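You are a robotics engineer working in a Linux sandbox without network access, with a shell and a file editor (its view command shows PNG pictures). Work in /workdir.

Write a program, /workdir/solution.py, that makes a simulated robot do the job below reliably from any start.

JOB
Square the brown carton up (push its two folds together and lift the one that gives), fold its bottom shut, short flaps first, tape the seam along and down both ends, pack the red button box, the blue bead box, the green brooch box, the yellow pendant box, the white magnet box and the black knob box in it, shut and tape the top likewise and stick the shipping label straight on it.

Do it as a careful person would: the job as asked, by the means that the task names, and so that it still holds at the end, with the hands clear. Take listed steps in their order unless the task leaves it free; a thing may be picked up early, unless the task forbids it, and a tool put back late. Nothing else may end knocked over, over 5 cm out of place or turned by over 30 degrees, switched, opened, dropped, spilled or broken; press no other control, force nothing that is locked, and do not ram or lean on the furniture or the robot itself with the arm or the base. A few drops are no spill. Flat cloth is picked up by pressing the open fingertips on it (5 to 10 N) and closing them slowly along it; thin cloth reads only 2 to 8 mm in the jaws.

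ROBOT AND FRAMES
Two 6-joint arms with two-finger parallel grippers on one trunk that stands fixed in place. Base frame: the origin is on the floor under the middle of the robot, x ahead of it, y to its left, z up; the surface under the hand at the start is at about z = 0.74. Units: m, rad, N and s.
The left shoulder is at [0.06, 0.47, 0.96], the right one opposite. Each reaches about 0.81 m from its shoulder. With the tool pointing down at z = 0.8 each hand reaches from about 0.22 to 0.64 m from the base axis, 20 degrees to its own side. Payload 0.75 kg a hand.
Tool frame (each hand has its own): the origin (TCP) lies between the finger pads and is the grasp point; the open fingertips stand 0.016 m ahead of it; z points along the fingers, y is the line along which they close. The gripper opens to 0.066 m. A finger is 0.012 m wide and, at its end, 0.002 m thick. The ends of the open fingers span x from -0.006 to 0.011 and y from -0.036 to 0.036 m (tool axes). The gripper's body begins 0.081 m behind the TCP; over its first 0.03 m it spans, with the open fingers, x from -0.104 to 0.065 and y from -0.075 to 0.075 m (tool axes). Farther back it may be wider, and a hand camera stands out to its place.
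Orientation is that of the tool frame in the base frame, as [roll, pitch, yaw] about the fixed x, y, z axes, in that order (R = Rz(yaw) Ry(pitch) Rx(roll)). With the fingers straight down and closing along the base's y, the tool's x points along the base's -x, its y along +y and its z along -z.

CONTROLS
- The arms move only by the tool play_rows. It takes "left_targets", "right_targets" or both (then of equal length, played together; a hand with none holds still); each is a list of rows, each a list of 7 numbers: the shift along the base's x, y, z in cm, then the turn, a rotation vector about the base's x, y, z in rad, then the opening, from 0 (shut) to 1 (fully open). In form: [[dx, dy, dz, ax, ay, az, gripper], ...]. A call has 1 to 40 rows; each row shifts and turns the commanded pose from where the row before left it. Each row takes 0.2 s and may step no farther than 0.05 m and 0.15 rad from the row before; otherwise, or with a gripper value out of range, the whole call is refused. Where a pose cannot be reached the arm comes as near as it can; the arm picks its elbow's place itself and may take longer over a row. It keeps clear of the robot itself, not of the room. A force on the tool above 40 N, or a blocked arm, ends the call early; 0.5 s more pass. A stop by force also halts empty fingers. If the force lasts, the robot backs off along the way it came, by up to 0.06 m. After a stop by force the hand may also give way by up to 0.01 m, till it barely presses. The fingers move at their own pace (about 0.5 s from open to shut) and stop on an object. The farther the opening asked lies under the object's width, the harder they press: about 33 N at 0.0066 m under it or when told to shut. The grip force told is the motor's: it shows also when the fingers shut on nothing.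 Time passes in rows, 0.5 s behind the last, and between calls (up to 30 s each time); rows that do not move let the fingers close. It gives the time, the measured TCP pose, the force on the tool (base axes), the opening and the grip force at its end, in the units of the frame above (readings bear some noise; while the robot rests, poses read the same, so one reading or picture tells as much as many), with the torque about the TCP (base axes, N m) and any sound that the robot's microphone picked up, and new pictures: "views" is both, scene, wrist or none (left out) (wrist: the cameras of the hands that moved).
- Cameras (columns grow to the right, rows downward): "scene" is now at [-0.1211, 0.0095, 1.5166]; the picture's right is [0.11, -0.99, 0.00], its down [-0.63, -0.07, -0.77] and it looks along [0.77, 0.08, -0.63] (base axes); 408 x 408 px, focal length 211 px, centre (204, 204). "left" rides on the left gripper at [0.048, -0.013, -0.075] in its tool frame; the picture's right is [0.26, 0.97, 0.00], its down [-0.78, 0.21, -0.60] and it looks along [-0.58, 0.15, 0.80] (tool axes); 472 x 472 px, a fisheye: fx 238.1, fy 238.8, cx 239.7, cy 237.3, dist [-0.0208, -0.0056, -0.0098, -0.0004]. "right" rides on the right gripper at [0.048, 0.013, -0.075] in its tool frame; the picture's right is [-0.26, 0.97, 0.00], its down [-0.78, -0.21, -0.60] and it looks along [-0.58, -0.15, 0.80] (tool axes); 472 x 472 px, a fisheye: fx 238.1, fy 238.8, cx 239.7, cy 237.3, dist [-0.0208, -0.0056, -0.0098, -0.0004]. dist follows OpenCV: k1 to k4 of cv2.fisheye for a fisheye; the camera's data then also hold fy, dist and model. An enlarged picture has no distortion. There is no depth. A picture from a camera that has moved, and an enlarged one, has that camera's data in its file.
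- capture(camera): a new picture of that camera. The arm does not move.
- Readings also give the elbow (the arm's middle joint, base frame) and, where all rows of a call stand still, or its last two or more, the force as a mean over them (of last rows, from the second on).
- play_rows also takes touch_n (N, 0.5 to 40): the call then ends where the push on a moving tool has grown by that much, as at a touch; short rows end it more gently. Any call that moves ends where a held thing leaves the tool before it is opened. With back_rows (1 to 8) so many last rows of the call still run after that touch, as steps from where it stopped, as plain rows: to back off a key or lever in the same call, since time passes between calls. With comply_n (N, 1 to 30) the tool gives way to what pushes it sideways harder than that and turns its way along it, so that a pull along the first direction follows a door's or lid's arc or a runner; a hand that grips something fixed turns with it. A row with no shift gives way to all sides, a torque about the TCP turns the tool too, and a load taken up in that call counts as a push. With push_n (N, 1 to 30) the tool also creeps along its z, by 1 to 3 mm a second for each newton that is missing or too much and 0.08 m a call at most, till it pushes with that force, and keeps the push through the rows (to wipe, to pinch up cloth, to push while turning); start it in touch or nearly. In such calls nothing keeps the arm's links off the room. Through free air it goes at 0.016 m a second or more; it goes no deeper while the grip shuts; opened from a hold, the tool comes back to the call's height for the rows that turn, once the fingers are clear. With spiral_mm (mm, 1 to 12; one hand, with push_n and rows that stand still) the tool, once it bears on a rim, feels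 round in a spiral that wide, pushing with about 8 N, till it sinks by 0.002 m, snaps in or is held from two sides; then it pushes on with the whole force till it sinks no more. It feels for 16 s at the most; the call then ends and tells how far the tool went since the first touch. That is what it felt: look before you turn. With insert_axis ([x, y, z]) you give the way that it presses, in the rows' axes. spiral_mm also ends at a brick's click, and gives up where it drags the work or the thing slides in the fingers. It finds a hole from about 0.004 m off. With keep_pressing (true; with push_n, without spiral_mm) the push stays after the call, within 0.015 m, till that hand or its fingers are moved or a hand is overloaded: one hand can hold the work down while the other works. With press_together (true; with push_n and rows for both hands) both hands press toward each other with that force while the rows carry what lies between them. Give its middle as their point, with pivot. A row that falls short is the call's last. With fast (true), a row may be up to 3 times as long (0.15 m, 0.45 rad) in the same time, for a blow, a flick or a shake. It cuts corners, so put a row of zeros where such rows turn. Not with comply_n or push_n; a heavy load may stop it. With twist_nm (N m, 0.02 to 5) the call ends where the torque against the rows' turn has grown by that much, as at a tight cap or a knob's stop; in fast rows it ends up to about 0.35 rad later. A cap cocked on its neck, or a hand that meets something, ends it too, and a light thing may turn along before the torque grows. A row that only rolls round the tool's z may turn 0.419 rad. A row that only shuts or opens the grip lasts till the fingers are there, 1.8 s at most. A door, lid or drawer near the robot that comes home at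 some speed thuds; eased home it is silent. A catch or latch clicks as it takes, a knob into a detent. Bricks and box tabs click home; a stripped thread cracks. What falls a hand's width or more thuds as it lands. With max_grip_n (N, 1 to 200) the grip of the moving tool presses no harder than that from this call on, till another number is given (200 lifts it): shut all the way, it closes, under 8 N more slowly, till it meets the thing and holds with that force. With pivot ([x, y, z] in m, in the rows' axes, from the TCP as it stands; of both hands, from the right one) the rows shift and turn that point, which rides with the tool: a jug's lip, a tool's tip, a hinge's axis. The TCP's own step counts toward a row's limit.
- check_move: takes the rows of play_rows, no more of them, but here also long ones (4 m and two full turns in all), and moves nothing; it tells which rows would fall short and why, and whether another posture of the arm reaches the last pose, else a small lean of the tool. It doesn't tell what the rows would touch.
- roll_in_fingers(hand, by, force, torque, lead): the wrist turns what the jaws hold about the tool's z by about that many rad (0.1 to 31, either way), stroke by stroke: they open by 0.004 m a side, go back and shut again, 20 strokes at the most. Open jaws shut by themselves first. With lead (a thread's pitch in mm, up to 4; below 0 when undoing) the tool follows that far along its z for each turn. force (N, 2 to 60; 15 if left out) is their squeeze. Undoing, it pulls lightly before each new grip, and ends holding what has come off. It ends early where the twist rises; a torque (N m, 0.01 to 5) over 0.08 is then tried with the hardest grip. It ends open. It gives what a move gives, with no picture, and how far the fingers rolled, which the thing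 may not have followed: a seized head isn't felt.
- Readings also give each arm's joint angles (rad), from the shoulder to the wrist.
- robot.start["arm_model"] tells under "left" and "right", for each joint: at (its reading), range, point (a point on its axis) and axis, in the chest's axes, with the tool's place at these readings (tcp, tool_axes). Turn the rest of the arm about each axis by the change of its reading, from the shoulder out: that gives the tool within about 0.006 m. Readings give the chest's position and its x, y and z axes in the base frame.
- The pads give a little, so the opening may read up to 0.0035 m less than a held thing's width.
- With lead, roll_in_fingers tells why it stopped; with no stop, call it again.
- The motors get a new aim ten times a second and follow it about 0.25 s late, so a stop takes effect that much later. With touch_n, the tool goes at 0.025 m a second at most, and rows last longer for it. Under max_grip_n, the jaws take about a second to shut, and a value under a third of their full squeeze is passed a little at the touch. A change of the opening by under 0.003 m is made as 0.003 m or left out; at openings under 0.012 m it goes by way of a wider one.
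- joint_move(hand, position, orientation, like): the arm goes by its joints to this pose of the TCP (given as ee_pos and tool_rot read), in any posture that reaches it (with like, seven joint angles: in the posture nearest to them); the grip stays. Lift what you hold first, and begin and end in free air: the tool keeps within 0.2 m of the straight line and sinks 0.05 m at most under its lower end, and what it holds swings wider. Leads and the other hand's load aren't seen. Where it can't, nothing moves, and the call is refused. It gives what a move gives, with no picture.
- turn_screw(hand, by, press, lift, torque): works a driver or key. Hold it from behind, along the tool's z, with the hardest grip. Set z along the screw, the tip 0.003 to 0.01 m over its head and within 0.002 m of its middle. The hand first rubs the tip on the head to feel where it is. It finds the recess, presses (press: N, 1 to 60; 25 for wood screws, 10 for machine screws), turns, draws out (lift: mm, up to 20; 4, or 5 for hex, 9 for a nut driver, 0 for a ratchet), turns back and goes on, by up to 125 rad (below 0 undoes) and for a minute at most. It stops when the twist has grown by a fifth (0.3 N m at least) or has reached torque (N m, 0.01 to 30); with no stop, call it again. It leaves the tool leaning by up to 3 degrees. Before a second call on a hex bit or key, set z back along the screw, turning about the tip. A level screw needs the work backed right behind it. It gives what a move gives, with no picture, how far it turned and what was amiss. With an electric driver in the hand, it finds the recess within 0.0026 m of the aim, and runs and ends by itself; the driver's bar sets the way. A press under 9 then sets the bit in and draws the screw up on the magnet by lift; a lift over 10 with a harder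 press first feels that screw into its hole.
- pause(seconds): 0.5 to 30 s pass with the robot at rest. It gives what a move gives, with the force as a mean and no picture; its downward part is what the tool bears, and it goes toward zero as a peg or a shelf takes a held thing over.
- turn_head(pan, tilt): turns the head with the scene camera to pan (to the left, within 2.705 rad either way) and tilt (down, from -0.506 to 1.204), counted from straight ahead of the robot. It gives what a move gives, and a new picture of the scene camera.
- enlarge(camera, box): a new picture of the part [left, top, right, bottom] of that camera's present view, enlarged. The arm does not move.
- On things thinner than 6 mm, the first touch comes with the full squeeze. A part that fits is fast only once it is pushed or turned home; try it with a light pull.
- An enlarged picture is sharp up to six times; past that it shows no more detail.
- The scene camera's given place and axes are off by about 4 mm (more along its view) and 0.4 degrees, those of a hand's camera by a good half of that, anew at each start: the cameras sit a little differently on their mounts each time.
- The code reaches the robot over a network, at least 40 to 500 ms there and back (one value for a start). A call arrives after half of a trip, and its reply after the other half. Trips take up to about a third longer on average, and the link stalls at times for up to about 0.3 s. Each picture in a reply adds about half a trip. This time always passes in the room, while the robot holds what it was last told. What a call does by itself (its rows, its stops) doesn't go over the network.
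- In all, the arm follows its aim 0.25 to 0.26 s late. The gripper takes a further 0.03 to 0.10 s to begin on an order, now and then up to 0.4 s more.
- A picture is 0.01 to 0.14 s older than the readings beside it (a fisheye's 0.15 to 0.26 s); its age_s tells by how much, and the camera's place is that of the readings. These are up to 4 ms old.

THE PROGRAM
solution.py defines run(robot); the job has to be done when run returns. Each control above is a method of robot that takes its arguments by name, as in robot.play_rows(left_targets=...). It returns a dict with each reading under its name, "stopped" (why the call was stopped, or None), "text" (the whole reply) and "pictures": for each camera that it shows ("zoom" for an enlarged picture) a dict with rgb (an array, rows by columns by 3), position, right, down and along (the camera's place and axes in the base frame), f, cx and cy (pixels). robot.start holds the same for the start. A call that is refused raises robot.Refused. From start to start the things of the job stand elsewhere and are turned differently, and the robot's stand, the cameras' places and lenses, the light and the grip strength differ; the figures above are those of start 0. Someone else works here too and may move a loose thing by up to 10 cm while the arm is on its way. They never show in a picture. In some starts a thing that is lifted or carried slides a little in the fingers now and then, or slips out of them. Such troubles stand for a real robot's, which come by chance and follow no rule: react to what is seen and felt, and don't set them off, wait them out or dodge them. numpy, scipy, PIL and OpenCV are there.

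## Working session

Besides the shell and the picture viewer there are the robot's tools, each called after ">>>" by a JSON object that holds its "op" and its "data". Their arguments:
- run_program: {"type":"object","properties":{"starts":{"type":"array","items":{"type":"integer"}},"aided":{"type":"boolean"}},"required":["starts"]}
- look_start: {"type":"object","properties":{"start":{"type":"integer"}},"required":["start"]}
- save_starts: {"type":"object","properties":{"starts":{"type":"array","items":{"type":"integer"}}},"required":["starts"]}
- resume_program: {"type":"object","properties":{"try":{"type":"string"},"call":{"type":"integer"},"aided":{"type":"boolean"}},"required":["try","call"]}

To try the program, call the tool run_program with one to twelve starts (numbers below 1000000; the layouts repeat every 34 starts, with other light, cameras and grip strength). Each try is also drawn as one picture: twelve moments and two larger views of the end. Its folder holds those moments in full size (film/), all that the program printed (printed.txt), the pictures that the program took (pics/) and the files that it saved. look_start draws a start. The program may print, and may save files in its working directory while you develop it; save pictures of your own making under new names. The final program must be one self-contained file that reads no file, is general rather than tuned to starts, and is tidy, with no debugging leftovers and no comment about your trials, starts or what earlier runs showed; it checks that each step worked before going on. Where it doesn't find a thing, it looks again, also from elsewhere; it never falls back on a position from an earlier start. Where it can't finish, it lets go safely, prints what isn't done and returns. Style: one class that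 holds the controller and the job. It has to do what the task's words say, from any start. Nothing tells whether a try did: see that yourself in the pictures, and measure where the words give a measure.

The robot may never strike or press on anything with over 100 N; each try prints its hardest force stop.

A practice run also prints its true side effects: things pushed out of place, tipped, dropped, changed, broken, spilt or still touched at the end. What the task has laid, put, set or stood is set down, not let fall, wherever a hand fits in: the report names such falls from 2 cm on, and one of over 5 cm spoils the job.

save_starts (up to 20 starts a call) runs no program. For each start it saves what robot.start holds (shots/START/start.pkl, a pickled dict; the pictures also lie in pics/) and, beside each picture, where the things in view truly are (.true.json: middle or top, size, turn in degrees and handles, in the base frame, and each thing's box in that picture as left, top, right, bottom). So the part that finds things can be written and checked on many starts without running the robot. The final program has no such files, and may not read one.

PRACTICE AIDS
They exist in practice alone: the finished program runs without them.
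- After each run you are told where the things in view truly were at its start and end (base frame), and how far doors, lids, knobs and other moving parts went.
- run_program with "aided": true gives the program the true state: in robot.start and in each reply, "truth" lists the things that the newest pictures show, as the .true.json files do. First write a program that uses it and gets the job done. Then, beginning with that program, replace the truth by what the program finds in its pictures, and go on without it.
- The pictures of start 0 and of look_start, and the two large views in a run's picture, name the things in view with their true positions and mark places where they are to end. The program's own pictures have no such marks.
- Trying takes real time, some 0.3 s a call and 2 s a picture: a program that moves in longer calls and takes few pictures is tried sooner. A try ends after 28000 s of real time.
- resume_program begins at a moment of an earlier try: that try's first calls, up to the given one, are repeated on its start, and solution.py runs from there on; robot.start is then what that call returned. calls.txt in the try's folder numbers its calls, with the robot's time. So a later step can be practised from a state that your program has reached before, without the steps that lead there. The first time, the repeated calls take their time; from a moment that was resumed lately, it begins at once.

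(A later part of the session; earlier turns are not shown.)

```bash
cd /workdir && cat src/d_ctl.py
```

```text
# ---------------------------------------------------------------- the controller and the job

class CartonPacker:
    """Moves the arms, keeps track of the things and does the job; a step that fails raises RuntimeError."""

    def __init__(self, robot):
        self.robot, self.reading = robot, robot.start
        self.errors = np.zeros(len(ERROR_SPREAD))
        self.drawn = {hand: SimpleNamespace(side=side, shoulder=vec(0.06, 0.47 * side, 0.96))
                      for hand, side in SIDE.items()}
        self.arms = {hand: changed(arm, offset=np.zeros(6), opening=1.0, laden=False, load=[])
                     for hand, arm in self.drawn.items()}
        for hand in SIDE:
            self.take_over(hand)
        self.heard = ''
        self.head = self.spot = self.packing_spot = self.carton = self.gun = self.held_gun = self.label = None
        self.boxes = {}

    # ------------------------------------------------------------ moving

    def read_joints(self, hand):
        """Joint angles as read; the pose tells them more finely than their own readings do."""
        coarse = np.array(self.reading[hand + '_joint angles'])[[0, 1, 3, 4, 5, 6]]
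        axes = Rotation.from_euler('xyz', self.reading[hand + '_tool_rot']).as_matrix()
        fine = inverse(self.drawn[hand], np.array(self.reading[hand + '_ee_pos']), axes, coarse)
        return coarse if fine is None else fine

    def joints(self, hand):
        return self.read_joints(hand) + self.arms[hand].offset

    def pose(self, hand):
        return forward(self.arms[hand], self.joints(hand))

    def width(self, hand):
        return self.reading[hand + '_grip_width']

    def take_over(self, hand):
        """Go on from where the hand is, as the robot does at the start and after a stop."""
        arm = self.arms[hand]
        arm.q, arm.drift = self.joints(hand), np.zeros(6)
        arm.position, arm.axes = forward(arm, arm.q)
        arm.command = command_for(arm, arm.q, arm.drift)

    def play(self, paths, touching=(), **options):
        """Run a list of (joint angles, opening) for each hand. What a hand in free air is left
        short of its goal is added to its next move; a touching hand keeps pressing instead."""
        paths = self.eased(paths)
        for first in range(0, max(map(len, paths.values())), 40):
            rows = {hand + '_targets': [self.next_row(self.arms[hand], *step) for step in path[first:first + 40]]
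                    for hand, path in paths.items()}
            self.reading = self.robot.play_rows(**rows, **options)
            self.heard += ' '.join(line for line in self.reading['text'].split('\n') if 'heard' in line)
            if self.reading['stopped']:
                for hand in paths:
                    self.take_over(hand)
                raise RuntimeError(self.reading['stopped'])
        for hand in paths:
            arm = self.arms[hand]
            arm.position, arm.axes = forward(arm, arm.q)
            if hand not in touching:
                arm.q = self.joints(hand)
                arm.command = command_for(arm, arm.q, arm.drift)

    def eased(self, paths):
        """The paths with more rows wherever a joint would jump, as it does near a straight wrist."""
        joints = {hand: np.array([self.arms[hand].q] + [q for q, _ in path]) for hand, path in paths.items()}
        parts = 1 + (np.abs(np.diff(np.hstack(list(joints.values())), axis=0)).max(1) / 0.25).astype(int)
        return {hand: [(q, path[i][1]) for i, count in enumerate(parts)
                       for q in np.linspace(*joints[hand][i:i + 2], count + 1)[1:]] for hand, path in paths.items()}

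    @staticmethod
    def next_row(arm, q, opening):
        arm.drift = np.clip(arm.drift + (q - arm.q) / 0.002, -1, 1)
        arm.q, arm.opening = q, float(np.clip(opening, 0, 1))
        position, axes = command_for(arm, q, arm.drift)
        shift, turn = position - arm.command[0], turn_of(axes @ arm.command[1].T)
        shift, turn = shift / max(1, norm(shift) / 0.0495), turn / max(1, norm(turn) / 0.148)
        arm.command = arm.command[0] + shift, turned(turn) @ arm.command[1]
        return [*map(float, 100 * shift), *map(float, turn), arm.opening]

    def move(self, left=None, right=None, step=0.025, turn=0.09, hold=0, touching=(), **options):
        """Move the hands in step along straight lines, each to one waypoint or through a list of them."""
        routes = listed(left, right)
        last = {hand: (arm.position, arm.axes, arm.opening) for hand, arm in self.arms.items()}
        paths = {hand: [(self.arms[hand].q, None)] for hand in routes}
        for i in range(max(map(len, routes.values()))):
            goals = {hand: [old if new is None else new for new, old in zip(route[min(i, len(route) - 1)], last[hand])]
                     for hand, route in routes.items()}
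            legs = {hand: (goal[0] - last[hand][0], turn_of(goal[1] @ last[hand][1].T), goal[2] - last[hand][2])
                    for hand, goal in goals.items()}
            count = max(int(max(norm(shift) / step, norm(swing) / turn)) + 1 for shift, swing, _ in legs.values())
            for (hand, (shift, swing, widening)), t in product(legs.items(), np.arange(1, count + 1) / count):
                position, axes, opening = last[hand]
                q = inverse(self.arms[hand], position + t * shift, turned(t * swing) @ axes, paths[hand][-1][0])
                if not in_range(q):
                    raise RuntimeError(f'the {hand} hand cannot reach {goals[hand][0].round(2)}')
                paths[hand].append((q, opening + t * widening))
            last = goals
        self.play({hand: path[1:] + hold * path[-1:] for hand, path in paths.items()}, touching, **options)

    def push(self, left=None, right=None, step=0.012, **options):
        self.move(left, right, step=step, touching=tuple(SIDE), **options)

    def move_both(self, pairs, **options):
        self.move(*map(list, zip(*pairs)), **options)

    def push_both(self, pairs, **options):
        self.push(*map(list, zip(*pairs)), **options)

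    def arrive(self, left=None, right=None, **options):
        """Move through free air, then take up what the hands are left short."""
        self.move(left, right, **options)
        short = {hand: (None, None, None) for hand, goal in ((LEFT, left), (RIGHT, right))
                 if goal is not None and norm(self.pose(hand)[0] - self.arms[hand].position) > 0.002}
        if short:
            self.move(**short, hold=1)

    def grip(self, hand, opening, force=200):
        self.push(**{hand: (None, None, opening)}, hold=2 if opening else 4, max_grip_n=force)

    def withdraw(self, hand, opening, distance=0.07):
        """Let go and draw back along the fingers."""
        arm = self.arms[hand]
        self.grip(hand, opening)
        self.move(**{hand: (arm.position - distance * arm.axes[:, 2], None, None)})

    def obstacles(self):
        blocks = ROOM + [part for box in self.boxes.values() for part in box_blocks(box)]
        if self.carton:
            blocks += carton_blocks(self.carton)
        if self.label:
            blocks += feeder_blocks(self.label)
        if self.gun and not self.held_gun:
            blocks += gun_blocks(self.gun.centre, rot_z(self.gun.phi))
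        return blocks

    def room_at(self, postures, obstacles):
        """How far the arms named are from the things and from the other arm at these joint angles."""
        bodies = {hand: arm_blocks(arm, postures.get(hand, arm.q), arm.opening, arm.load)
                  for hand, arm in self.arms.items()}
        return min(clearance(skin(bodies[hand]), obstacles + bodies[RIGHT if hand == LEFT else LEFT])
                   for hand in postures)

    def joint_line(self, stops):
        """Postures, one for each row, on straight lines between postures."""
        for a, b in zip(stops, stops[1:]):
            poses = [[forward(self.arms[hand], q) for q in np.linspace(a[hand], b[hand], 9)] for hand in a]
            count = 1 + int(8 * max(max(norm(m[0] - n[0]) / 0.04, norm(turn_of(m[1] @ n[1].T)) / 0.135)
                                    for line in poses for m, n in zip(line, line[1:])))
            for t in np.arange(1, count + 1) / count:
                yield {hand: a[hand] + t * (b[hand] - a[hand]) for hand in a}

    def clear_route(self, first, goals):
        """The most direct of a few routes from postures to waypoints that keeps clear of everything."""
        def postures(poses, lift=0.0, aside=0.0):
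            return {hand: inverse(self.arms[hand], pose[0] + vec(0, aside * SIDE[hand], lift), pose[1])
                    for hand, pose in poses.items()}

        starts = {hand: forward(self.arms[hand], q) for hand, q in first.items()}
        final, obstacles = postures(goals), self.obstacles()
        if not all(map(in_range, final.values())):
            raise RuntimeError('a hand cannot reach its place')
        wanted = 0.9 * min(0.025, self.room_at(first, obstacles), self.room_at(final, obstacles))
        detours, routes = [[]], []
        for way in ((0.05,), (0.1,), (0.05, 0.08), (0.16,), (0.12, 0.1)):
            out, back = postures(starts, *way), postures(goals, *way)
            detours += [[back], [out], [out, back]]
        for detour in detours:
            if all(in_range(q) for stop in detour for q in stop.values()):
                route = list(self.joint_line([first, *detour, final]))
                rooms = np.minimum([self.room_at(stop, obstacles) for stop in route], 0.025)
                if rooms.min() >= max(wanted, 0.012):
                    return route
                routes.append((((0.025 - rooms) ** 2).sum(), route))
        return min(routes, key=lambda entry: entry[0])[1]

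    def travel(self, left=None, right=None):
        """Move the hands by their joints and round obstacles, each to a waypoint or through a list of them."""
        routes = listed(left, right)
        stop, paths = {hand: self.arms[hand].q for hand in routes}, {hand: [] for hand in routes}
        for waypoints in zip(*routes.values()):
            for stop in self.clear_route(stop, dict(zip(routes, waypoints))):
                for hand, (_, _, opening) in zip(routes, waypoints):
                    paths[hand].append((stop[hand], self.arms[hand].opening if opening is None else opening))
        self.play(paths)

    def ease_at(self, hand, position, axes):
        """1 for a pose well away from the joints' ends, full stretch and a straight wrist; down to 0."""
        q = inverse(self.arms[hand], position, axes)
        if not in_range(q):
            return 0
        return min(1, q[4] / 0.35, (q[2] - 0.5) / 0.3, *(q - JOINT_LOW) / 0.15, *(JOINT_HIGH - q) / 0.15)

    def step_aside(self, *hands):
        """Take hands to the sides of the carton, out of the way of the view on it."""
        self.wait_at({hand: (vec(0.38, 0.02 + 0.27 * SIDE[hand], 1.02), aim(-60 * SIDE[hand], 20), None) for hand in hands})

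    def park(self, *hands):
        """Take hands off the table, out of the way of the view on all of it."""
        self.wait_at({hand: (vec(0.22, 0.56 * SIDE[hand], 1.03), aim(20 * SIDE[hand], 0), None) for hand in hands})

    def wait_at(self, places):
        if self.held_gun and RIGHT in places:
            places[RIGHT] = self.gun_swing()[1]
        self.travel(**places)

    # ------------------------------------------------------------ looking

    def scene_view(self, point, radius):
        """An enlarged picture of what lies within a radius of a point."""
        size = len(self.head.rgb)
        half = int(min(radius / norm(point - self.head.position) * self.head.focal[0], size / 2))
        column, row = np.clip(project(self.head, point)[0], half, size - half).astype(int).tolist()
        reply = self.robot.enlarge(camera='scene', box=[column - half, row - half, column + half, row + half])
        return true_scene_view(as_view(reply['pictures']['zoom']), self.errors)

    def hand_view(self, hand):
        self.reading = self.robot.pause(seconds=0.5)
        view = as_view(self.robot.capture(camera=hand)['pictures'][hand])
        return true_hand_view(changed(view, hand=hand, arm=self.drawn[hand], q=self.read_joints(hand)), self.errors)

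    def calibrate(self):
        self.park(LEFT, RIGHT)
        self.head = as_view(self.robot.turn_head(pan=0, tilt=0.85)['pictures']['scene'])
        hand_views = []
        for rise in (0.0, 0.015):
            tiles = [self.scene_view(vec(0.46, y, TABLE), 0.2) for y in (0.42, 0.14, -0.14, -0.42)]
            for x, left_y, right_y, z, heading, lean, roll in SURVEY_POSES:
                self.travel((vec(x, left_y, z + rise), aim(heading, lean, roll), 1),
                            (vec(x, right_y, z + rise), aim(-heading, lean, -roll), 1))
                hand_views += [self.hand_view(hand) for hand in SIDE]
            self.park(LEFT, RIGHT)
            errors, marks = find_errors(tiles, hand_views)
            if np.all((marks.reshape(-1, 2) >= 15).sum(0) >= 6):
                break
        else:
            raise RuntimeError('the cameras do not agree on the table')
        self.errors = errors
        for hand, arm in self.arms.items():
            own = errors[ARM_ERRORS[hand]]
            arm.offset, arm.shoulder, arm.q = own[:6], arm.shoulder + own[6:9], arm.q + own[:6]
            arm.position, arm.axes = forward(arm, arm.q)
            arm.command = command_for(arm, arm.q, arm.drift)
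```

```bash
cd /workdir && cat src/e_look.py src/c_vision.py src/z_tail.py
```

```text
    def scene_look(self, point, radius):
        arms = [part for hand, arm in self.arms.items()
                for part in arm_blocks(arm, self.joints(hand), self.width(hand) / FULL_OPENING, arm.load)]
        return with_edges(self.scene_view(point, radius), arms)

    def hand_look(self, hand):
        return with_edges(self.hand_view(hand), placed(hand_blocks(self.width(hand) / FULL_OPENING), *self.pose(hand)))

    def looks_for(self, thing, hand, slack, close):
        """One view after another in which to seek a thing, each with how far to search."""
        if close:
            yield self.scene_look(thing.centre, 0.15) if thing.name == LABEL else self.hand_look(hand), 0.02
            self.park(hand)
        yield self.scene_look(thing.centre, slack + 0.08), slack
        self.park(LEFT, RIGHT)
        yield self.scene_look(thing.centre, 0.36), 0.3
        aside = SIDE[hand] * np.clip(SIDE[hand] * thing.centre[1], 0.15, 0.55)
        self.travel(**{hand: (vec(0.4, aside, 1.0), aim(0, 10), None)})
        yield self.hand_look(hand), 0.2

    def find(self, thing, hand, slack=0.13, close=False):
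        """Bring the place of a box, the gun or the label up to date; the hand may be close to it already."""
        for view, reach in self.looks_for(thing, hand, slack, close):
            found = fit_loose(view, thing, reach)
            if found:
                vars(thing).update(vars(found))
                return thing
        raise RuntimeError(f'the {thing.name} cannot be found')

    def approach(self, thing, hand, waypoint):
        """Travel to waypoint(), which goes by a thing's place, again if the thing is moved meanwhile."""
        for _ in range(4):
            before = changed(thing)
            self.travel(**{hand: waypoint()})
            if same_place(self.find(thing, hand, close=True), before):
                if norm(self.arms[hand].position - waypoint()[0]) > 0.02:
                    self.travel(**{hand: waypoint()})
                return
        raise RuntimeError(f'the {thing.name} does not stay put')

    def find_carton(self, slack=0.02, theta_slack=0, flap_slack=0, **expected):
        """Look for the carton where and as it is expected, and farther off if that fits poorly."""
        self.carton = changed(self.carton, **expected)
        view = self.scene_look(self.carton.centre + 0.82 * UP, 0.25)
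        fits = [fit_carton(view, self.carton, slack, theta_slack, flap_slack)]
        if fits[0].quality < 0.2:
            fits.append(fit_carton(view, self.carton, 0.13, theta_slack, flap_slack))
        if not self.accept_carton(fits):
            raise RuntimeError('the carton is not as expected')

    def accept_carton(self, fits):
        best = max(fits, key=lambda fit: fit.quality)
        if best.quality > 0.13:
            self.carton = best
        return self.carton is best

    def seek_carton(self, *guesses):
        """Look all round for a carton like one of the guesses, if need be from the hands too."""
        for hand in (None, LEFT, RIGHT):
            if hand:
                self.step_aside(hand)
            view = self.hand_look(hand) if hand else self.scene_look(guesses[0].centre + 0.8 * UP, 0.3)
            fits = []
            for guess in guesses:
                loose, lying = min(guess.flaps) < 90, guess.stance == LYING
                skew = {LYING: 90, INVERTED: 30, UPRIGHT: 0}[guess.stance]
                fits.append(fit_carton(view, guess, 0.15, loose * skew, 50 * (loose and not lying)))
            if self.accept_carton(fits):
                return
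        raise RuntimeError('the carton cannot be found')

    def approach_carton(self, waypoints):
        """Travel to waypoints(), which go by the carton's place, again if it is moved meanwhile."""
        for _ in range(3):
            self.travel(*waypoints())
            before = self.carton
            self.find_carton()
            if same_place(self.carton, before):
                return
        raise RuntimeError('the carton does not stay put')

    def find_held_gun(self):
        for _ in range(2):
            held = fit_held_gun(with_edges(self.hand_view(RIGHT), []), *self.pose(RIGHT))
            if held:
                return self.note_held_gun(held)
        raise RuntimeError('the tape gun does not show in the hand')

    def survey(self):
        def sought(name, hand, *place):
            return self.find(SimpleNamespace(name=name, centre=vec(*place), phi=0), hand, 0.21)

        self.boxes = {name: sought(name, LEFT, 0.44, 0.39, BOARD + BOX_HALF[2]) for name in BOXES}
        self.gun = sought(GUN, RIGHT, 0.45, -0.28, BOARD + GUN_HALF_HEIGHT)
        self.label = sought(LABEL, RIGHT, 0.45, -0.42, FEEDER)
        self.seek_carton(SimpleNamespace(stance=LYING, centre=vec(0.44, 0.02, 0), phi=90, theta=2, flaps=[0] * 4))

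    def tape_is_on(self):
        """Whether the seam and the near end show the tape's colour, which has less blue than the card's."""
        path = ([(along, 0) for along in np.linspace(-0.095, 0.105, 30)]
                + [(0.109, height) for height in np.linspace(-0.004, -0.026, 8)])
        colours = colours_at(self.scene_view(self.on_top(0, 0, -0.02), 0.16), np.array(
            [[self.on_top(along, aside, height) for aside in (-0.055, 0.055, -0.006, 0, 0.006)] for along, height in path]))
        blue = colours[..., 2] / colours[..., 0]
        return (blue[:, 2:].mean(1) > 0.82 * blue[:, :2].mean(1)).sum() <= 2

# ---------------------------------------------------------------- finding things
# A thing is found by laying the edges of its shape, some blocks and rings, on those of a picture.

DIRECTIONS, FAINT = 12, 0.11
# The twelve edges of a unit block: the axis each runs along and the side of the block it is on.
EDGE_AXES = np.repeat(np.eye(3), 4, 0)
EDGE_SIDES = np.array([np.roll((0, a, b), axis) for axis in range(3) for a, b in product((1, -1), repeat=2)])


def with_edges(view, in_the_way):
    """The view with a map of edge strength for each direction, blank where some blocks hide the picture."""
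    clear = np.ones(view.rgb.shape[:2], np.uint8)
    for part in in_the_way:
        points = skin([part], 0.02)
        points = points[(points - view.position) @ view.axes[:, 2] > 0.01]
        if len(points):
            cv2.fillConvexPoly(clear, cv2.convexHull(project(view, points)[0].astype(np.int32)), 0)
    clear = cv2.erode(clear, np.ones((11, 11)))
    shade = np.log(view.rgb.astype(np.float32) + 25)
    shade = cv2.GaussianBlur(3 * shade - 2 * shade.mean(2, keepdims=True), (0, 0), 1.1)
    down, right = np.gradient(shade, axis=(0, 1))
    rows, columns = np.indices((13, 13)) - 6
    edges = []
    for angle in np.arange(DIRECTIONS + 1) * 180 / DIRECTIONS:
        c, s = float(cos(angle)), float(sin(angle))
        streak = np.exp(-((c * columns + s * rows) / 4.5) ** 2 - ((c * rows - s * columns) / 0.8) ** 2)
        slope = norm(cv2.filter2D(c * down - s * right, -1, streak / streak.sum()))
        strength = slope / (slope + 0.05)
        edges.append((strength - cv2.blur(strength, (25, 25))) * clear)
    return changed(view, edges=np.array(edges), clear=clear)


def seen_from(eye, points, blocks):
    """Which points no block hides."""
    centres, axes, halves = stacked(blocks)
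    start = (eye - centres)[:, None] @ axes
    ray = (points - eye) @ axes + 1e-9
    middle, half = -start / ray, np.abs(np.maximum(halves[:, None] - 0.0007, 0) / ray)
    return ((middle - half).max(2) >= np.minimum((middle + half).min(2), 1)).all(0)


def outline(shape, view, pixels=10):
    """The edges of a shape that can be seen, as the middles and the spans of pieces so many pixels long."""
    (blocks, rings), eye = shape, view.position
    centres, axes, halves = stacked(blocks)
    spacing = pixels * norm(centres.mean(0) - eye) / view.focal[0]
    facing = (EDGE_SIDES * ((eye - centres)[:, None] @ axes) > halves[:, None]).any(2)
    middles = (centres[:, None] + (EDGE_SIDES * halves[:, None]) @ axes.transpose(0, 2, 1))[facing]
    spans = ((2 * EDGE_AXES * halves[:, None]) @ axes.transpose(0, 2, 1))[facing]
    counts = np.round(norm(spans) / spacing).astype(int)
    edge = np.repeat(np.arange(len(counts)), counts)
    spans = spans[edge] / counts[edge, None]
    middles = middles[edge] + (np.arange(len(edge)) - (np.cumsum(counts) - (counts + 1) / 2)[edge])[:, None] * spans
    for centre, own, radius in rings:
        angles = np.linspace(0, 360, int(2 * np.pi * radius / spacing) + 9)
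        corners = centre + radius * np.c_[cos(angles), sin(angles)] @ own[:, :2].T
        middles, spans = np.r_[middles, (corners[1:] + corners[:-1]) / 2], np.r_[spans, np.diff(corners, axis=0)]
    seen = seen_from(eye, middles, blocks)
    return middles[seen], spans[seen]


def edge_cells(view, middles, spans):
    """Where pieces of edge lie in the view's edge maps, their spans in pixels and whether they show."""
    pixels, inside = project(view, middles)
    runs = project(view, middles + spans)[0] - pixels
    direction = np.arctan2(runs[..., 1], runs[..., 0]) / np.pi % 1 * DIRECTIONS
    return np.stack([direction, *pixels.T[::-1] * inside]), runs, inside


def match(view, shape):
    """How much speaks for a shape, and the mean edge strength on its outline; edges that coincide count once."""
    cells, runs, inside = edge_cells(view, *outline(shape, view))
    shown = inside & (view.clear[tuple(cells[1:].round().astype(int))] > 0)
    cells, runs = cells[:, shown], runs[shown] @ (1, 1j) + 1e-6
    places, lengths = cells[2] + 1j * cells[1], np.abs(runs)
    apart = (places[:, None] - places) / runs
    twins = (np.maximum(1 - np.abs(apart.real), 0) * np.maximum(1 - np.abs(apart.imag) * lengths / 6, 0)
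             * (runs[:, None] / runs * lengths / lengths[:, None]).real ** 2)
    weights = np.sqrt(lengths) / twins.sum(1)
    total = weights @ map_coordinates(view.edges, cells, order=1)
    return total - FAINT * weights.sum(), total / (weights.sum() + 10)


def likely_places(view, thing, shape_of, slack, swing, step):
    """The thing shifted and turned over a grid: its places with their scores, best first and apart."""
    middles, spans = outline(shape_of(thing), view, 15)
    reach = np.abs(middles - thing.centre)[:, :2].max()
    blur = 1 + int(step * view.focal[0] / norm(middles.mean(0) - view.position))
    edges = np.array([cv2.dilate(layer, np.ones((blur | 1,) * 2)) for layer in view.edges])
    line = np.arange(-int(slack / step), int(slack / step) + 1) * step
    shifts = np.array([(x, y, 0) for x, y in product(line, line)])
    turns = np.linspace(-swing, swing, 2 * int(np.radians(swing) * reach / step) + 1) if swing else [0]
    scores = []
    for turn in turns:
        points = (middles - thing.centre) @ rot_z(turn).T + thing.centre
        direction = edge_cells(view, points, spans @ rot_z(turn).T)[0][0].round().astype(int)
        pixels, inside = project(view, points + shifts[:, None])
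        columns, rows = (pixels.T * inside.T + 0.5).astype(int)
        scores.append((edges[direction, rows.T, columns.T] * inside).mean(1))
    turns, scores = np.array(turns)[np.argmax(scores, 0)], np.max(scores, 0)
    while scores.max() > -1:
        best = scores.argmax()
        yield scores[best], changed(thing, centre=thing.centre + shifts[best], phi=thing.phi + turns[best])
        scores[norm(shifts - shifts[best]) < 0.02] = -1


def climb(score, values, steps):
    """Change one value at a time, in ever smaller steps, as long as the score grows."""
    best = score(values)
    for scale in (1, 1, 0.5, 0.25):
        for change in np.diag(scale * steps)[steps > 0]:
            for sign in (1, -1):
                before = best
                for _ in range(4):
                    trial = score(values + sign * change)
                    if trial <= best:
                        break
                    best, values = trial, values + sign * change
                if best > before:
                    break
    return values


def colours_at(view, points):
    pixels = project(view, points)[0].astype(np.float32).reshape(1, -1, 2)
    return cv2.remap(view.rgb, pixels, None, cv2.INTER_LINEAR).reshape(points.shape) + 1.0


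def box_name(view, box):
    """Which box it is by the colour of its lid; None if it has no bright sticker."""
    top = box.centre + BOX_HALF[2] * UP
    spokes = np.array([level_axes(box.phi + angle)[0] for angle in range(45, 405, 15)])
    lid = np.median([colours_at(view, top + radius * spokes[::6]) for radius in (0.027, 0.029, 0.031)], (0, 1))
    white = np.percentile(colours_at(view, top + 0.018 * spokes), 70, 0)
    if white.min() < min(1.3 * np.median(view.rgb.min(2)), 200):
        return None
    misses = lid / white - list(BOXES.values())
    return list(BOXES)[norm(misses - 0.8 * misses.mean(1, keepdims=True)).argmin()]


def gun_shape(origin, axes):
    """The handle, and the rims of the roll, its hub and its cap."""
    return (placed([block((-0.148, -0.027, -0.014), (-0.023, -0.007, 0.014))], origin, axes),
            [(origin + axes @ (GUN_ROLL + height * UP), axes, radius)
             for height, radius in ((0.024, 0.055), (0.024, 0.037), (0.03, 0.0145))])


def loose_shape(thing):
    if thing.name == GUN:
        return gun_shape(thing.centre, rot_z(thing.phi))
    if thing.name == LABEL:
        return label_blocks(thing), []
    lid, tray = block((-0.026, -0.026, 0.003), BOX_HALF), block((-0.025, -0.025, -0.017), (0.025, 0.025, 0.008))
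    return placed([lid, tray], thing.centre, rot_z(thing.phi)), [(thing.centre + BOX_HALF[2] * UP, np.eye(3), 0.0225)]


def good_fits(view, guesses, shape_of, slack, swing, step):
    """The thing where it fits best near each of the guesses, with the `quality` of that fit; best first."""
    def polished(thing):
        def moved(change):
            return changed(thing, centre=thing.centre + step / 2 * vec(*change[:2], 0), phi=thing.phi + 3 * change[2])

        fit = moved(minimize(lambda change: -match(view, shape_of(moved(change)))[0], np.zeros(3), method='Nelder-Mead',
                             options={'initial_simplex': np.eye(4, 3) - 0.25, 'xatol': 0.1, 'fatol': 0.1}).x)
        return changed(fit, quality=match(view, shape_of(fit))[1])

    fits = [polished(next(likely_places(view, guess, shape_of, slack, swing, step))[1]) for guess in guesses]
    return sorted((fit for fit in fits if fit.quality > {GUN: 0.16, LABEL: 0.27}.get(fit.name, 0.13)),
                  key=lambda fit: -fit.quality)


def fit_loose(view, thing, slack):
    """A box, the gun or the label within so much of where it is expected, or None."""
    if slack < 0.03:
        return next(iter(good_fits(view, [thing], loose_shape, slack, 15, 0.002)), None)
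    places = islice(likely_places(view, thing, loose_shape, slack, 45, 0.005), 12 if thing.name in BOXES else 4)
    fits = good_fits(view, [place for _, place in places], loose_shape, 0.009, 15, 0.002)
    return next((fit for fit in fits if fit.name not in BOXES or box_name(view, fit) == fit.name), None)


def fit_held_gun(view, position, tool):
    """The gun's origin and axes in the frame of the hand, or None.

    The gun can slide and tilt between the jaws; its weight may also twist it a little for the time being."""
    def frame(gun, twist):
        axes = rot_z(gun.phi) @ jaws
        return gun.centre - axes @ (vec(0.013, 0, 0.024) + rot_z(twist) @ GUN_GRIP - GUN_GRIP), axes @ rot_z(twist)

    jaws = turned(vec(np.pi / 2, 0, 0))
    view = changed(view, position=(view.position - position) @ tool @ jaws, axes=(tool @ jaws).T @ view.axes)
    guesses = [SimpleNamespace(name=GUN, centre=rot_z(tilt) @ vec(0.053, -0.033, 0.017), phi=tilt, twist=twist)
               for tilt, twist in product((22, 34, 46), (0, -3))]
    for fit in good_fits(view, guesses, lambda gun: gun_shape(*frame(gun, gun.twist)), 0.018, 6, 0.002):
        origin, axes = frame(fit, 0)
        return SimpleNamespace(origin=jaws @ origin, axes=jaws @ axes)
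    return None


def carton_shape(carton):
    return carton_blocks(carton), []


def fit_carton(view, expected, slack, theta_slack, flap_slack):
    """The carton whose place, squareness and flaps fit best within so much of those expected."""
    def carton(values):
        return changed(expected, centre=vec(*values[:2], 0), phi=values[2], theta=values[3], flaps=list(values[4:]))

    def score(values):
        if (np.abs(values[3:] - (expected.theta, *expected.flaps)) > (theta_slack, *[flap_slack] * 4)).any() or values[3] < 1.9:
            return -np.inf
        return match(view, carton_shape(carton(values)))[0] - 0.03 * np.abs(values[4:] - expected.flaps).sum()

    thetas = [expected.theta] + [theta for theta in range(2, 110, 7) if 5 < abs(theta - expected.theta) < theta_slack]
    step = np.clip(slack / 6, 0.004, 0.008)
    places = sorted((place for theta in thetas for place in islice(likely_places(
        view, changed(expected, theta=theta), carton_shape, slack, min(45, 400 * slack), step), 2)), key=lambda place: -place[0])
    fits = []
    for rough, place in places[:3]:
        if rough > 0.85 * places[0][0] or not fits:
            values = vec(*place.centre[:2], place.phi, place.theta, *place.flaps)
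            values = climb(score, values, vec(0.003, 0.003, 1.5, 2 * (theta_slack > 0), 0, 0, 0, 0))
            if flap_slack:
                for flap, angle in enumerate(expected.flaps):
                    angles = np.arange(angle - flap_slack, min(angle + flap_slack, 92), 3)
                    values = max((values + (a - angle) * np.eye(8)[4 + flap] for a in angles), key=score)
                values = climb(score, values, vec(0.002, 0.002, 1, 2 * (theta_slack > 0), 3, 3, 3, 3))
            fits.append(values)
    found = carton(max(fits, key=score))
    return changed(found, quality=match(view, carton_shape(found))[1])


def run(robot):
    CartonPacker(robot).do_job()
```

```bash
cd /workdir && sed -n 1,330p src/f_job.py
```

```text
    # ------------------------------------------------------------ squaring the carton up

    def slide_flat(self, goal):
        """Drag the flat carton under the fingertips till it lies square to the robot at a goal."""
        def fingers(t, height):
            phi = self.carton.phi + t * (90 - self.carton.phi)
            middle = self.carton.centre + t * (goal - self.carton.centre) + (TABLE + height) * UP
            return [tip_corner(middle + 0.105 * s * level_axes(phi)[0], aim(phi + 90 + 90 * s, 15)) for s in (1, -1)]

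        self.approach_carton(lambda: fingers(0, 0.08))
        self.arrive(*fingers(0, 0.04))
        self.push_both([fingers(t, 0.007) for t in np.linspace(0, 1.08, 5)], step=0.008)
        self.move(*fingers(1, 0.08))
        self.find_carton(centre=goal, phi=90, slack=0.04)

    def on_folds(self, theta, squeeze, start, goal, lift=0.0, slid=0.0):
        """Waypoints that hold the two folds with the carton opened to an angle.

        The left hand stands on the table till the carton rocks on its lower edge, which keeps
        the push level; from then on the carton slides from a start to a goal."""
        t = np.clip((theta - 68) / 50, slid, 1)
        phi = start.phi + t * (90 - start.phi)
        u = level_axes(phi)[0]
        edge = ((1 - t) * (start.centre + WIDTH / 2 * cos(start.theta) * u) + t * goal - LENGTH / 2 * u
                + (TABLE + CARD + lift) * UP)
        rock = max(0, theta - 60) / 2
        left = edge + LENGTH * (cos(rock) * u + sin(rock) * UP) - 0.002 * UP
        right = edge + WIDTH * (sin(theta - rock) * UP - cos(theta - rock) * u)
        inward, left_share = unit(right - left), min(squeeze / 2, 0.008 + rock / 5000)
        return (tip_corner(left + left_share * inward, aim(phi + 180, min(45, 15 + 1.5 * rock))),
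                tip_corner(right - (squeeze - left_share) * inward, aim(phi, 15 + min(theta, 90) / 3)))

    def crack_open(self, goal, aim_off):
        """Push the folds together and lift the right one; if the carton gives, open it all the way."""
        def fingers(squeeze, lift=0.0):
            left, right = self.on_folds(self.carton.theta, squeeze, self.carton, goal, lift)
            return (left[0] + 0.004 * (squeeze < 0) * UP, *left[1:]), (right[0] + aim_off * UP, *right[1:])

        self.approach_carton(lambda: fingers(-0.024, 0.07))
        start = self.carton
        self.arrive(*fingers(-0.024, 0.016))
        for squeeze in (-0.021, -0.014, -0.008, -0.003):
            self.move(*fingers(squeeze), step=0.006, touching=(LEFT,))
        with suppress(RuntimeError):
            self.push(*fingers(0.014), step=0.004)
            self.push_both([self.on_folds(start.theta + more, squeeze, start, goal)
                            for more, squeeze in ((8, 0.026), (18, 0.03), (28, 0.026))], step=0.008)
        left, right = (position + axes @ vec(-0.006, 0, 0.016) for position, axes in map(self.pose, SIDE))
        theta = np.degrees(np.arcsin(np.clip((right[2] - TABLE - CARD) / WIDTH, 0, 1)))
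        centre = left - (LENGTH + WIDTH * cos(theta)) / 2 * level_axes(start.phi)[0]
        self.find_carton(centre=centre * vec(1, 1, 0), theta=theta, theta_slack=90)
        if self.carton.theta > start.theta + 18:
            self.overbend(start, goal)
        else:
            self.move_both([self.on_folds(theta, -0.03, start, goal, lift) for lift in (0.005, 0.07)], step=0.012)

    def overbend(self, start, goal):
        """Bend the creases well past square, so that the carton springs back to just short of square."""
        self.push_both([self.on_folds(theta, 0.022, start, goal) for theta in np.linspace(self.carton.theta + 10, 133, 10)])
        self.reading = self.robot.pause(seconds=6)
        self.push_both([self.on_folds(theta, 0.012, start, goal, slid=1) for theta in (120, 105, 90)])
        self.move_both([self.on_folds(90, squeeze, start, goal, lift, 1) for squeeze, lift in ((-0.08, 0.015), (-0.1, 0.08))])
        self.carton = changed(self.carton, centre=goal, phi=90, theta=80)

    def plan_spots(self):
        """Choose where to work between the two boards; returns a place for the flat carton, short of the tape roll."""
        left = min(box.centre[1] for box in self.boxes.values()) - 0.055
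        right = (self.gun.centre + rot_z(self.gun.phi) @ vec(-0.075, 0.067, 0))[1]
        self.spot = vec(np.clip(self.gun.centre[0] - 0.1, 0.385, 0.4), np.clip(-0.005, right + 0.138, left - 0.143), 0)
        self.packing_spot = vec(0.365, min(0.05, left - 0.125), 0)
        return vec(max(0.345, self.gun.centre[0] - 0.085), (left + right) / 2, 0)

    def square_up(self):
        flat_place = self.plan_spots()
        goal = vec(0.455, np.clip(0.02, flat_place[1] - 0.04, flat_place[1] + 0.02), 0)
        aims = [0.0, 0.0015, -0.0015, 0.003, -0.003] * 2
        for _ in range(14):
            start = self.carton
            if start.theta > 62:
                return
            if start.theta < 10 and (norm((start.centre - flat_place) * (0.6, 1, 0)) > 0.009 or abs(start.phi - 90) > 4):
                self.slide_flat(flat_place)
            elif aims:
                self.crack_open(goal, aims.pop(0))
                self.step_aside(LEFT, RIGHT)
                self.find_carton(slack=0.04, theta_slack=90)
        raise RuntimeError('the carton does not open')

    def stand_up(self):
        """Stand the carton bottom up by its upper flap, which the right hand keeps hold of."""
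        def flap_grip(back=0.0, lift=0.0):
            centre, axes, _ = carton_blocks(self.carton)[4 + FAR_FLAP]
            tool = rot_z(self.carton.phi - 90) @ rot_y(-90) @ aim(90, 30)
            return centre + axes @ vec(-0.04, 0.008, 0) - back * tool[:, 2] + lift * UP, tool, 0.6

        if self.carton.stance != LYING:
            return
        self.square_up()
        self.approach_carton(lambda: (None, flap_grip(0.07, 0.03)))
        self.arrive(right=flap_grip(0.055))
        self.arrive(right=flap_grip())
        self.pinch_card(RIGHT)
        carton, (grip, tool, _) = self.carton, flap_grip()
        lever = grip - carton.centre - (TABLE + CARD + WIDTH / 2 * sin(carton.theta)) * UP

        def raised(t, lift):
            swing = rot_y(90 * t) @ rot_z(t * (90 - carton.phi))
            height = TABLE + WIDTH / 2 * cos(90 * t) + (FLAP + HEIGHT / 2) * sin(90 * t) + lift
            return carton.centre + t * (self.spot - carton.centre) + height * UP + swing @ lever, swing @ tool, 0

        self.move(right=[raised(t, 0.025 * min(1, 3 * t)) for t in np.arange(1, 7) / 6], step=0.015)
        self.push(right=raised(1, 0.002), step=0.008)
        self.push(right=(self.pose(RIGHT)[0] - 0.002 * UP, None, None))
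        self.find_carton(stance=INVERTED, centre=self.spot, phi=90, slack=0.03, theta_slack=12)

    # ------------------------------------------------------------ shutting an end

    def holds_card(self, hand):
        return 0.001 < self.width(hand) < 0.012

    def pinch_card(self, hand):
        self.grip(hand, 0)
        if not self.holds_card(hand):
            raise RuntimeError(f'the {hand} hand missed the flap')

    def on_flap(self, flap, angle, radius, off, aside=0.0):
        """The point at a radius from a flap's hinge and `off` its outer face, were it folded in by an angle."""
        u, v = level_axes(self.carton.phi)
        out, along = ((-v, u), (u, v), (v, u), (-u, v))[flap]
        hinge = (self.carton.centre + ((LENGTH if flap % 2 else WIDTH) - CARD) / 2 * out
                 + (RIM[self.carton.stance] - flap % 2 * CARD) * UP)
        return (hinge + aside * along + radius * (cos(angle) * UP - sin(angle) * out)
                + (CARD + off) * (cos(angle) * out + sin(angle) * UP))

    def crease_left_flap(self):
        """With the far flap held, bend the left flap far in; that also pushes the carton square.

        The push is high up and close to the held wall, so that the flap gives before the walls do."""
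        v = level_axes(self.carton.phi)[1]
        skew = max(0, WIDTH * cos(self.carton.theta))
        far_wall = carton_blocks(self.carton)[FAR_FLAP][0] * vec(1, 1, 0)
        self.carton = changed(self.carton, centre=far_wall - (WIDTH + CARD) / 2 * v, theta=90)
        aside = (self.pose(RIGHT)[0] - self.carton.centre) @ v - np.clip(0.005 + 0.7 * skew, 0.016, 0.04)

        def fingers(angle, radius, off=0.0):
            return tip(self.on_flap(LEFT_FLAP, angle, radius, off, aside), aim(self.carton.phi + 205, 45), 0)

        self.travel(left=fingers(0, 0.12, 0.04))
        self.arrive(left=fingers(0, 0.062, 0.03))
        self.push(left=[fingers(angle, np.interp(angle, (65, 108), (0.062, 0.044))) for angle in range(0, 109, 12)],
                  step=0.008, hold=5)
        self.move(left=[fingers(angle, 0.045, 0.01) for angle in (75, 45)] + [fingers(10, 0.12, 0.03)])
        self.find_carton(flaps=[self.carton.flaps[NEAR_FLAP], 55, self.carton.flaps[FAR_FLAP], 0], theta_slack=10, flap_slack=25)
        if self.carton.flaps[LEFT_FLAP] < 42:
            raise RuntimeError('the left flap does not fold')

    def fold_flaps(self):
        """With the far flap held, fold the short flaps down and lay the far flap over them.

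        The left hand grips the near flap so deep that its inner finger holds the left flap down,
        and leans it over both short flaps while the right hand goes from the right to the far flap.
        The right hand then holds the carton down, as it may cling to the left hand's finger."""
        if not self.holds_card(RIGHT):
            self.straighten_flaps()
        self.crease_left_flap()
        phi, rest = self.carton.phi, min(0, self.carton.flaps[NEAR_FLAP])
        u, v = level_axes(phi)
        hinge = self.on_flap(NEAR_FLAP, 0, 0, -CARD)
        grip, tool, _ = tip(hinge + 0.066 * u + 0.002 * (UP - v), aim(phi + 180, 45), 0)
        edge = grip + FLAP * (cos(rest) * UP + sin(rest) * v)
        self.arrive(left=(edge + 0.035 * UP + 0.03 * u, tool, 0.6))
        self.push(left=[(edge - 0.018 * UP + 0.02 * u, None, 0.6), (grip + 0.05 * UP + 0.015 * u, None, 0.5),
                        (grip + 0.025 * UP, None, 0.45), (grip, None, 0.45)])
        self.pinch_card(LEFT)
        self.withdraw(RIGHT, 0.6)

        def near(angle):
            swing = turned(np.radians(angle) * u)
            return hinge + swing @ (grip - hinge), swing @ tool, 0

        def right(angle, radius, off=0.0, aside=-0.025):
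            return tip(self.on_flap(RIGHT_FLAP, angle, radius, off + 0.003, aside), aim(phi, 45), 0.4)

        def far(angle, radius, off=0.0):
            flare = FLAP * sin(max(0, -angle))
            return tip(self.on_flap(FAR_FLAP, max(0, angle), radius, off + flare + 0.004, -0.048), aim(phi, 45), 0)

        self.travel(right=right(0, 0.12, 0.04))
        self.arrive(right=right(0, 0.055, 0.025))
        self.push(right=[right(angle, 0.055 - min(angle, 75) / 4400) for angle in range(0, 106, 15)]
                  + [right(105, 0.038, 0, 0.015)])
        self.push(left=[near(angle) for angle in (10, 20, 30, 40, 50)])
        self.move(right=[right(60, 0.05, 0.02, 0.015), right(20, 0.09, 0.04, 0.015)], step=0.015)
        behind = far(rest, 0.055, 0.022)
        self.arrive(right=[(behind[0] + lift * UP - back * u, *behind[1:])
                           for lift, back in ((0.065, 0.09), (0.045, 0.03), (0, 0))])
        self.push(right=[far(angle, 0.055 - max(angle, 0) / 9000) for angle in np.linspace(rest, 100, 10)])
        self.push(left=[near(angle) for angle in (40, 30, 20)])
        self.grip(LEFT, 0.4)
        self.move(left=(near(20)[0] + turned(np.radians(20) * u) @ (0.1 * UP + 0.04 * u), None, None))
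        self.move(right=[far(angle, 0.05, 0.005) for angle in (75, 45, 25)] + [far(15, 0.1, 0.03)])
        self.carton = changed(self.carton, flaps=[20, 85, 47, 85])
        self.step_aside(LEFT, RIGHT)
        self.find_carton(flap_slack=30)
        if self.carton.flaps[FAR_FLAP] < 25 or min(self.carton.flaps[LEFT_FLAP], self.carton.flaps[RIGHT_FLAP]) < 66:
            raise RuntimeError('the far flap does not stay over the short flaps')

    def shift_carton(self, spot, phi):
        """Slide the standing carton to a spot and turn it, held by two opposite corners."""
        def fingers(t, off, lift=0.0):
            carton = self.carton
            heading = carton.phi + t * (phi - carton.phi)
            u, v = level_axes(heading)
            middle = carton.centre + t * (spot - carton.centre) + (RIM[carton.stance] - 0.032 + lift) * UP
            corner = (LENGTH / 2 + lift) * u + WIDTH / 2 * v + (off - 0.033) * unit(u + v)
            return [tip(middle + s * corner, aim(heading + 45 + 90 * s, 25), 1) for s in (1, -1)]

        for _ in range(3):
            if norm(self.carton.centre - spot) < 0.015 and abs(self.carton.phi - phi) < 5:
                return
            self.approach_carton(lambda: fingers(0, 0.04, 0.04))
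            self.arrive(*fingers(0, 0.03))
            self.push_both([fingers(t, -0.004) for t in np.linspace(0, 1, 8)])
            self.move_both([fingers(1, 0.035), fingers(1, 0.04, 0.04)])
            self.carton = changed(self.carton, centre=spot, phi=phi)
            self.step_aside(LEFT, RIGHT)
            self.find_carton()
        raise RuntimeError('the carton does not go to its place')

    def shut_end(self):
        """Turn the carton for taping and crease both long flaps down together."""
        def fingers(angle, radius, off=0.0):
            phi = self.carton.phi
            return (tip(self.on_flap(FAR_FLAP, angle, radius, off, 0.005), aim(phi + 135, 47), 0),
                    tip(self.on_flap(NEAR_FLAP, angle, radius, off, -0.005), aim(phi - 55, 45), 0))

        self.shift_carton(self.spot, TAPING_HEADING)
        self.approach_carton(lambda: fingers(10, 0.11, 0.04))
        self.arrive(*fingers(10, 0.055, 0.02))
        self.push_both([fingers(angle, 0.055 - angle / 6400) for angle in range(15, 91, 15)]
                       + [fingers(90, 0.041, -0.008)], hold=10)
        self.move_both([fingers(75, 0.045), fingers(55, 0.05), fingers(35, 0.06, 0.02), fingers(20, 0.09, 0.05)],
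                       step=0.015)
        self.carton = changed(self.carton, flaps=[47, 87, 47, 87])
        self.step_aside(LEFT, RIGHT)
        self.find_carton(flap_slack=35)
        if min(self.carton.flaps[NEAR_FLAP], self.carton.flaps[FAR_FLAP]) < 36:
            raise RuntimeError('the long flaps do not fold')

    # ------------------------------------------------------------ taping

    def holding_gun(self, origin, axes):
        """Waypoint that puts the held gun at a place."""
        tool = axes @ self.held_gun.axes.T
        return origin - tool @ self.held_gun.origin, tool, 0

    def fetch_gun(self):
        def handle(back):
            grip = self.gun.centre + rot_z(self.gun.phi) @ GUN_GRIP
            tool = max((aim(self.gun.phi, lean, 180) for lean in (GUN_LEAN[self.carton.stance], 20)),
                       key=lambda axes: min(0.4, self.ease_at(RIGHT, grip, axes)))
            return grip - back * tool[:, 2], tool, 0.7

        if self.held_gun:
            self.return_gun()
        self.approach(self.gun, RIGHT, lambda: handle(0.07))
        self.arrive(right=handle(0.05))
        self.arrive(right=handle(0), step=0.012)
        self.grip(RIGHT, 0)
        if abs(self.width(RIGHT) - 0.022) > 0.004:
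            raise RuntimeError('the hand missed the handle of the tape gun')
        position, tool = self.pose(RIGHT)
        self.note_held_gun(SimpleNamespace(origin=(self.gun.centre - position) @ tool,
                                           axes=tool.T @ rot_z(self.gun.phi)))
        self.travel(right=[(position + 0.09 * UP, tool, 0), *self.gun_swing()])
        self.settle_gun()

    def settle_gun(self):
        """If the gun has sagged in the fingers, push it back with the left hand while it hangs nose down."""
        wanted = GUN_LEAN[self.carton.stance]
        grip = vec(0.4, -0.03, 1.19)

        def finger(off):
            return tip(grip + rot_z(55) @ vec(0.02 + off, -0.024, -0.108), aim(-100, 60), 0)

        for further in (0.0, 0.006, 0.012, None):
            self.find_held_gun()
            if np.degrees(np.arcsin(self.held_gun.axes[2, 0])) < wanted + 6:
                return
            if further is not None:
                self.travel(right=(grip, aim(55, 90 - wanted), 0))
                self.travel(left=finger(0.08))
                self.push(left=finger(-further), step=0.008, hold=1)
                self.move(left=finger(0.08))
                self.travel(right=self.gun_swing()[1])
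        raise RuntimeError('the tape gun sits askew in the hand')

    def gun_swing(self):
        """Waypoints on which the gun turns between lying level and hanging nose down."""
        y = min(self.gun.centre[1], self.spot[1] - 0.25)
        return (vec(0.46, y, 1.0), aim(45, 45, -80), 0), (vec(0.48, y + 0.05, 1.12), aim(55, 65), 0)

    def note_held_gun(self, held):
        arm, self.held_gun = self.arms[RIGHT], held
        arm.laden, arm.load = bool(held), gun_blocks(held.origin, held.axes) if held else []

    def return_gun(self):
        def home(lift):
            return self.holding_gun(self.gun.centre + lift * UP, rot_z(self.gun.phi) @ rot_y(-3))

        self.travel(right=[*self.gun_swing()[::-1], home(0.09), home(0.02)])
        self.push(right=home(0.002))
        self.note_held_gun(None)
        self.withdraw(RIGHT, 0.7, 0.1)

    def roller_at(self, along, height, tilt, aside=0.0):
        """Waypoint that puts the gun's roller over the seam, with the nose down and tilted back."""
        u, v = level_axes(self.carton.phi)
        nose = -cos(tilt) * UP - sin(tilt) * u
        axes = np.c_[nose, np.cross(-v, nose), -v]
        return self.holding_gun(self.on_top(along, aside, height) - axes @ GUN_ROLLER, axes)

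    def roller_place(self):
        """Where the roller is: along the seam, beside it and over the carton's top."""
        position, tool = self.pose(RIGHT)
        roller = position + tool @ (self.held_gun.origin + self.held_gun.axes @ GUN_ROLLER)
        return (roller - self.on_top(0, 0, 0)) @ np.c_[(*level_axes(self.carton.phi), UP)]

    def on_top(self, along, aside, height):
        u, v = level_axes(self.carton.phi)
```

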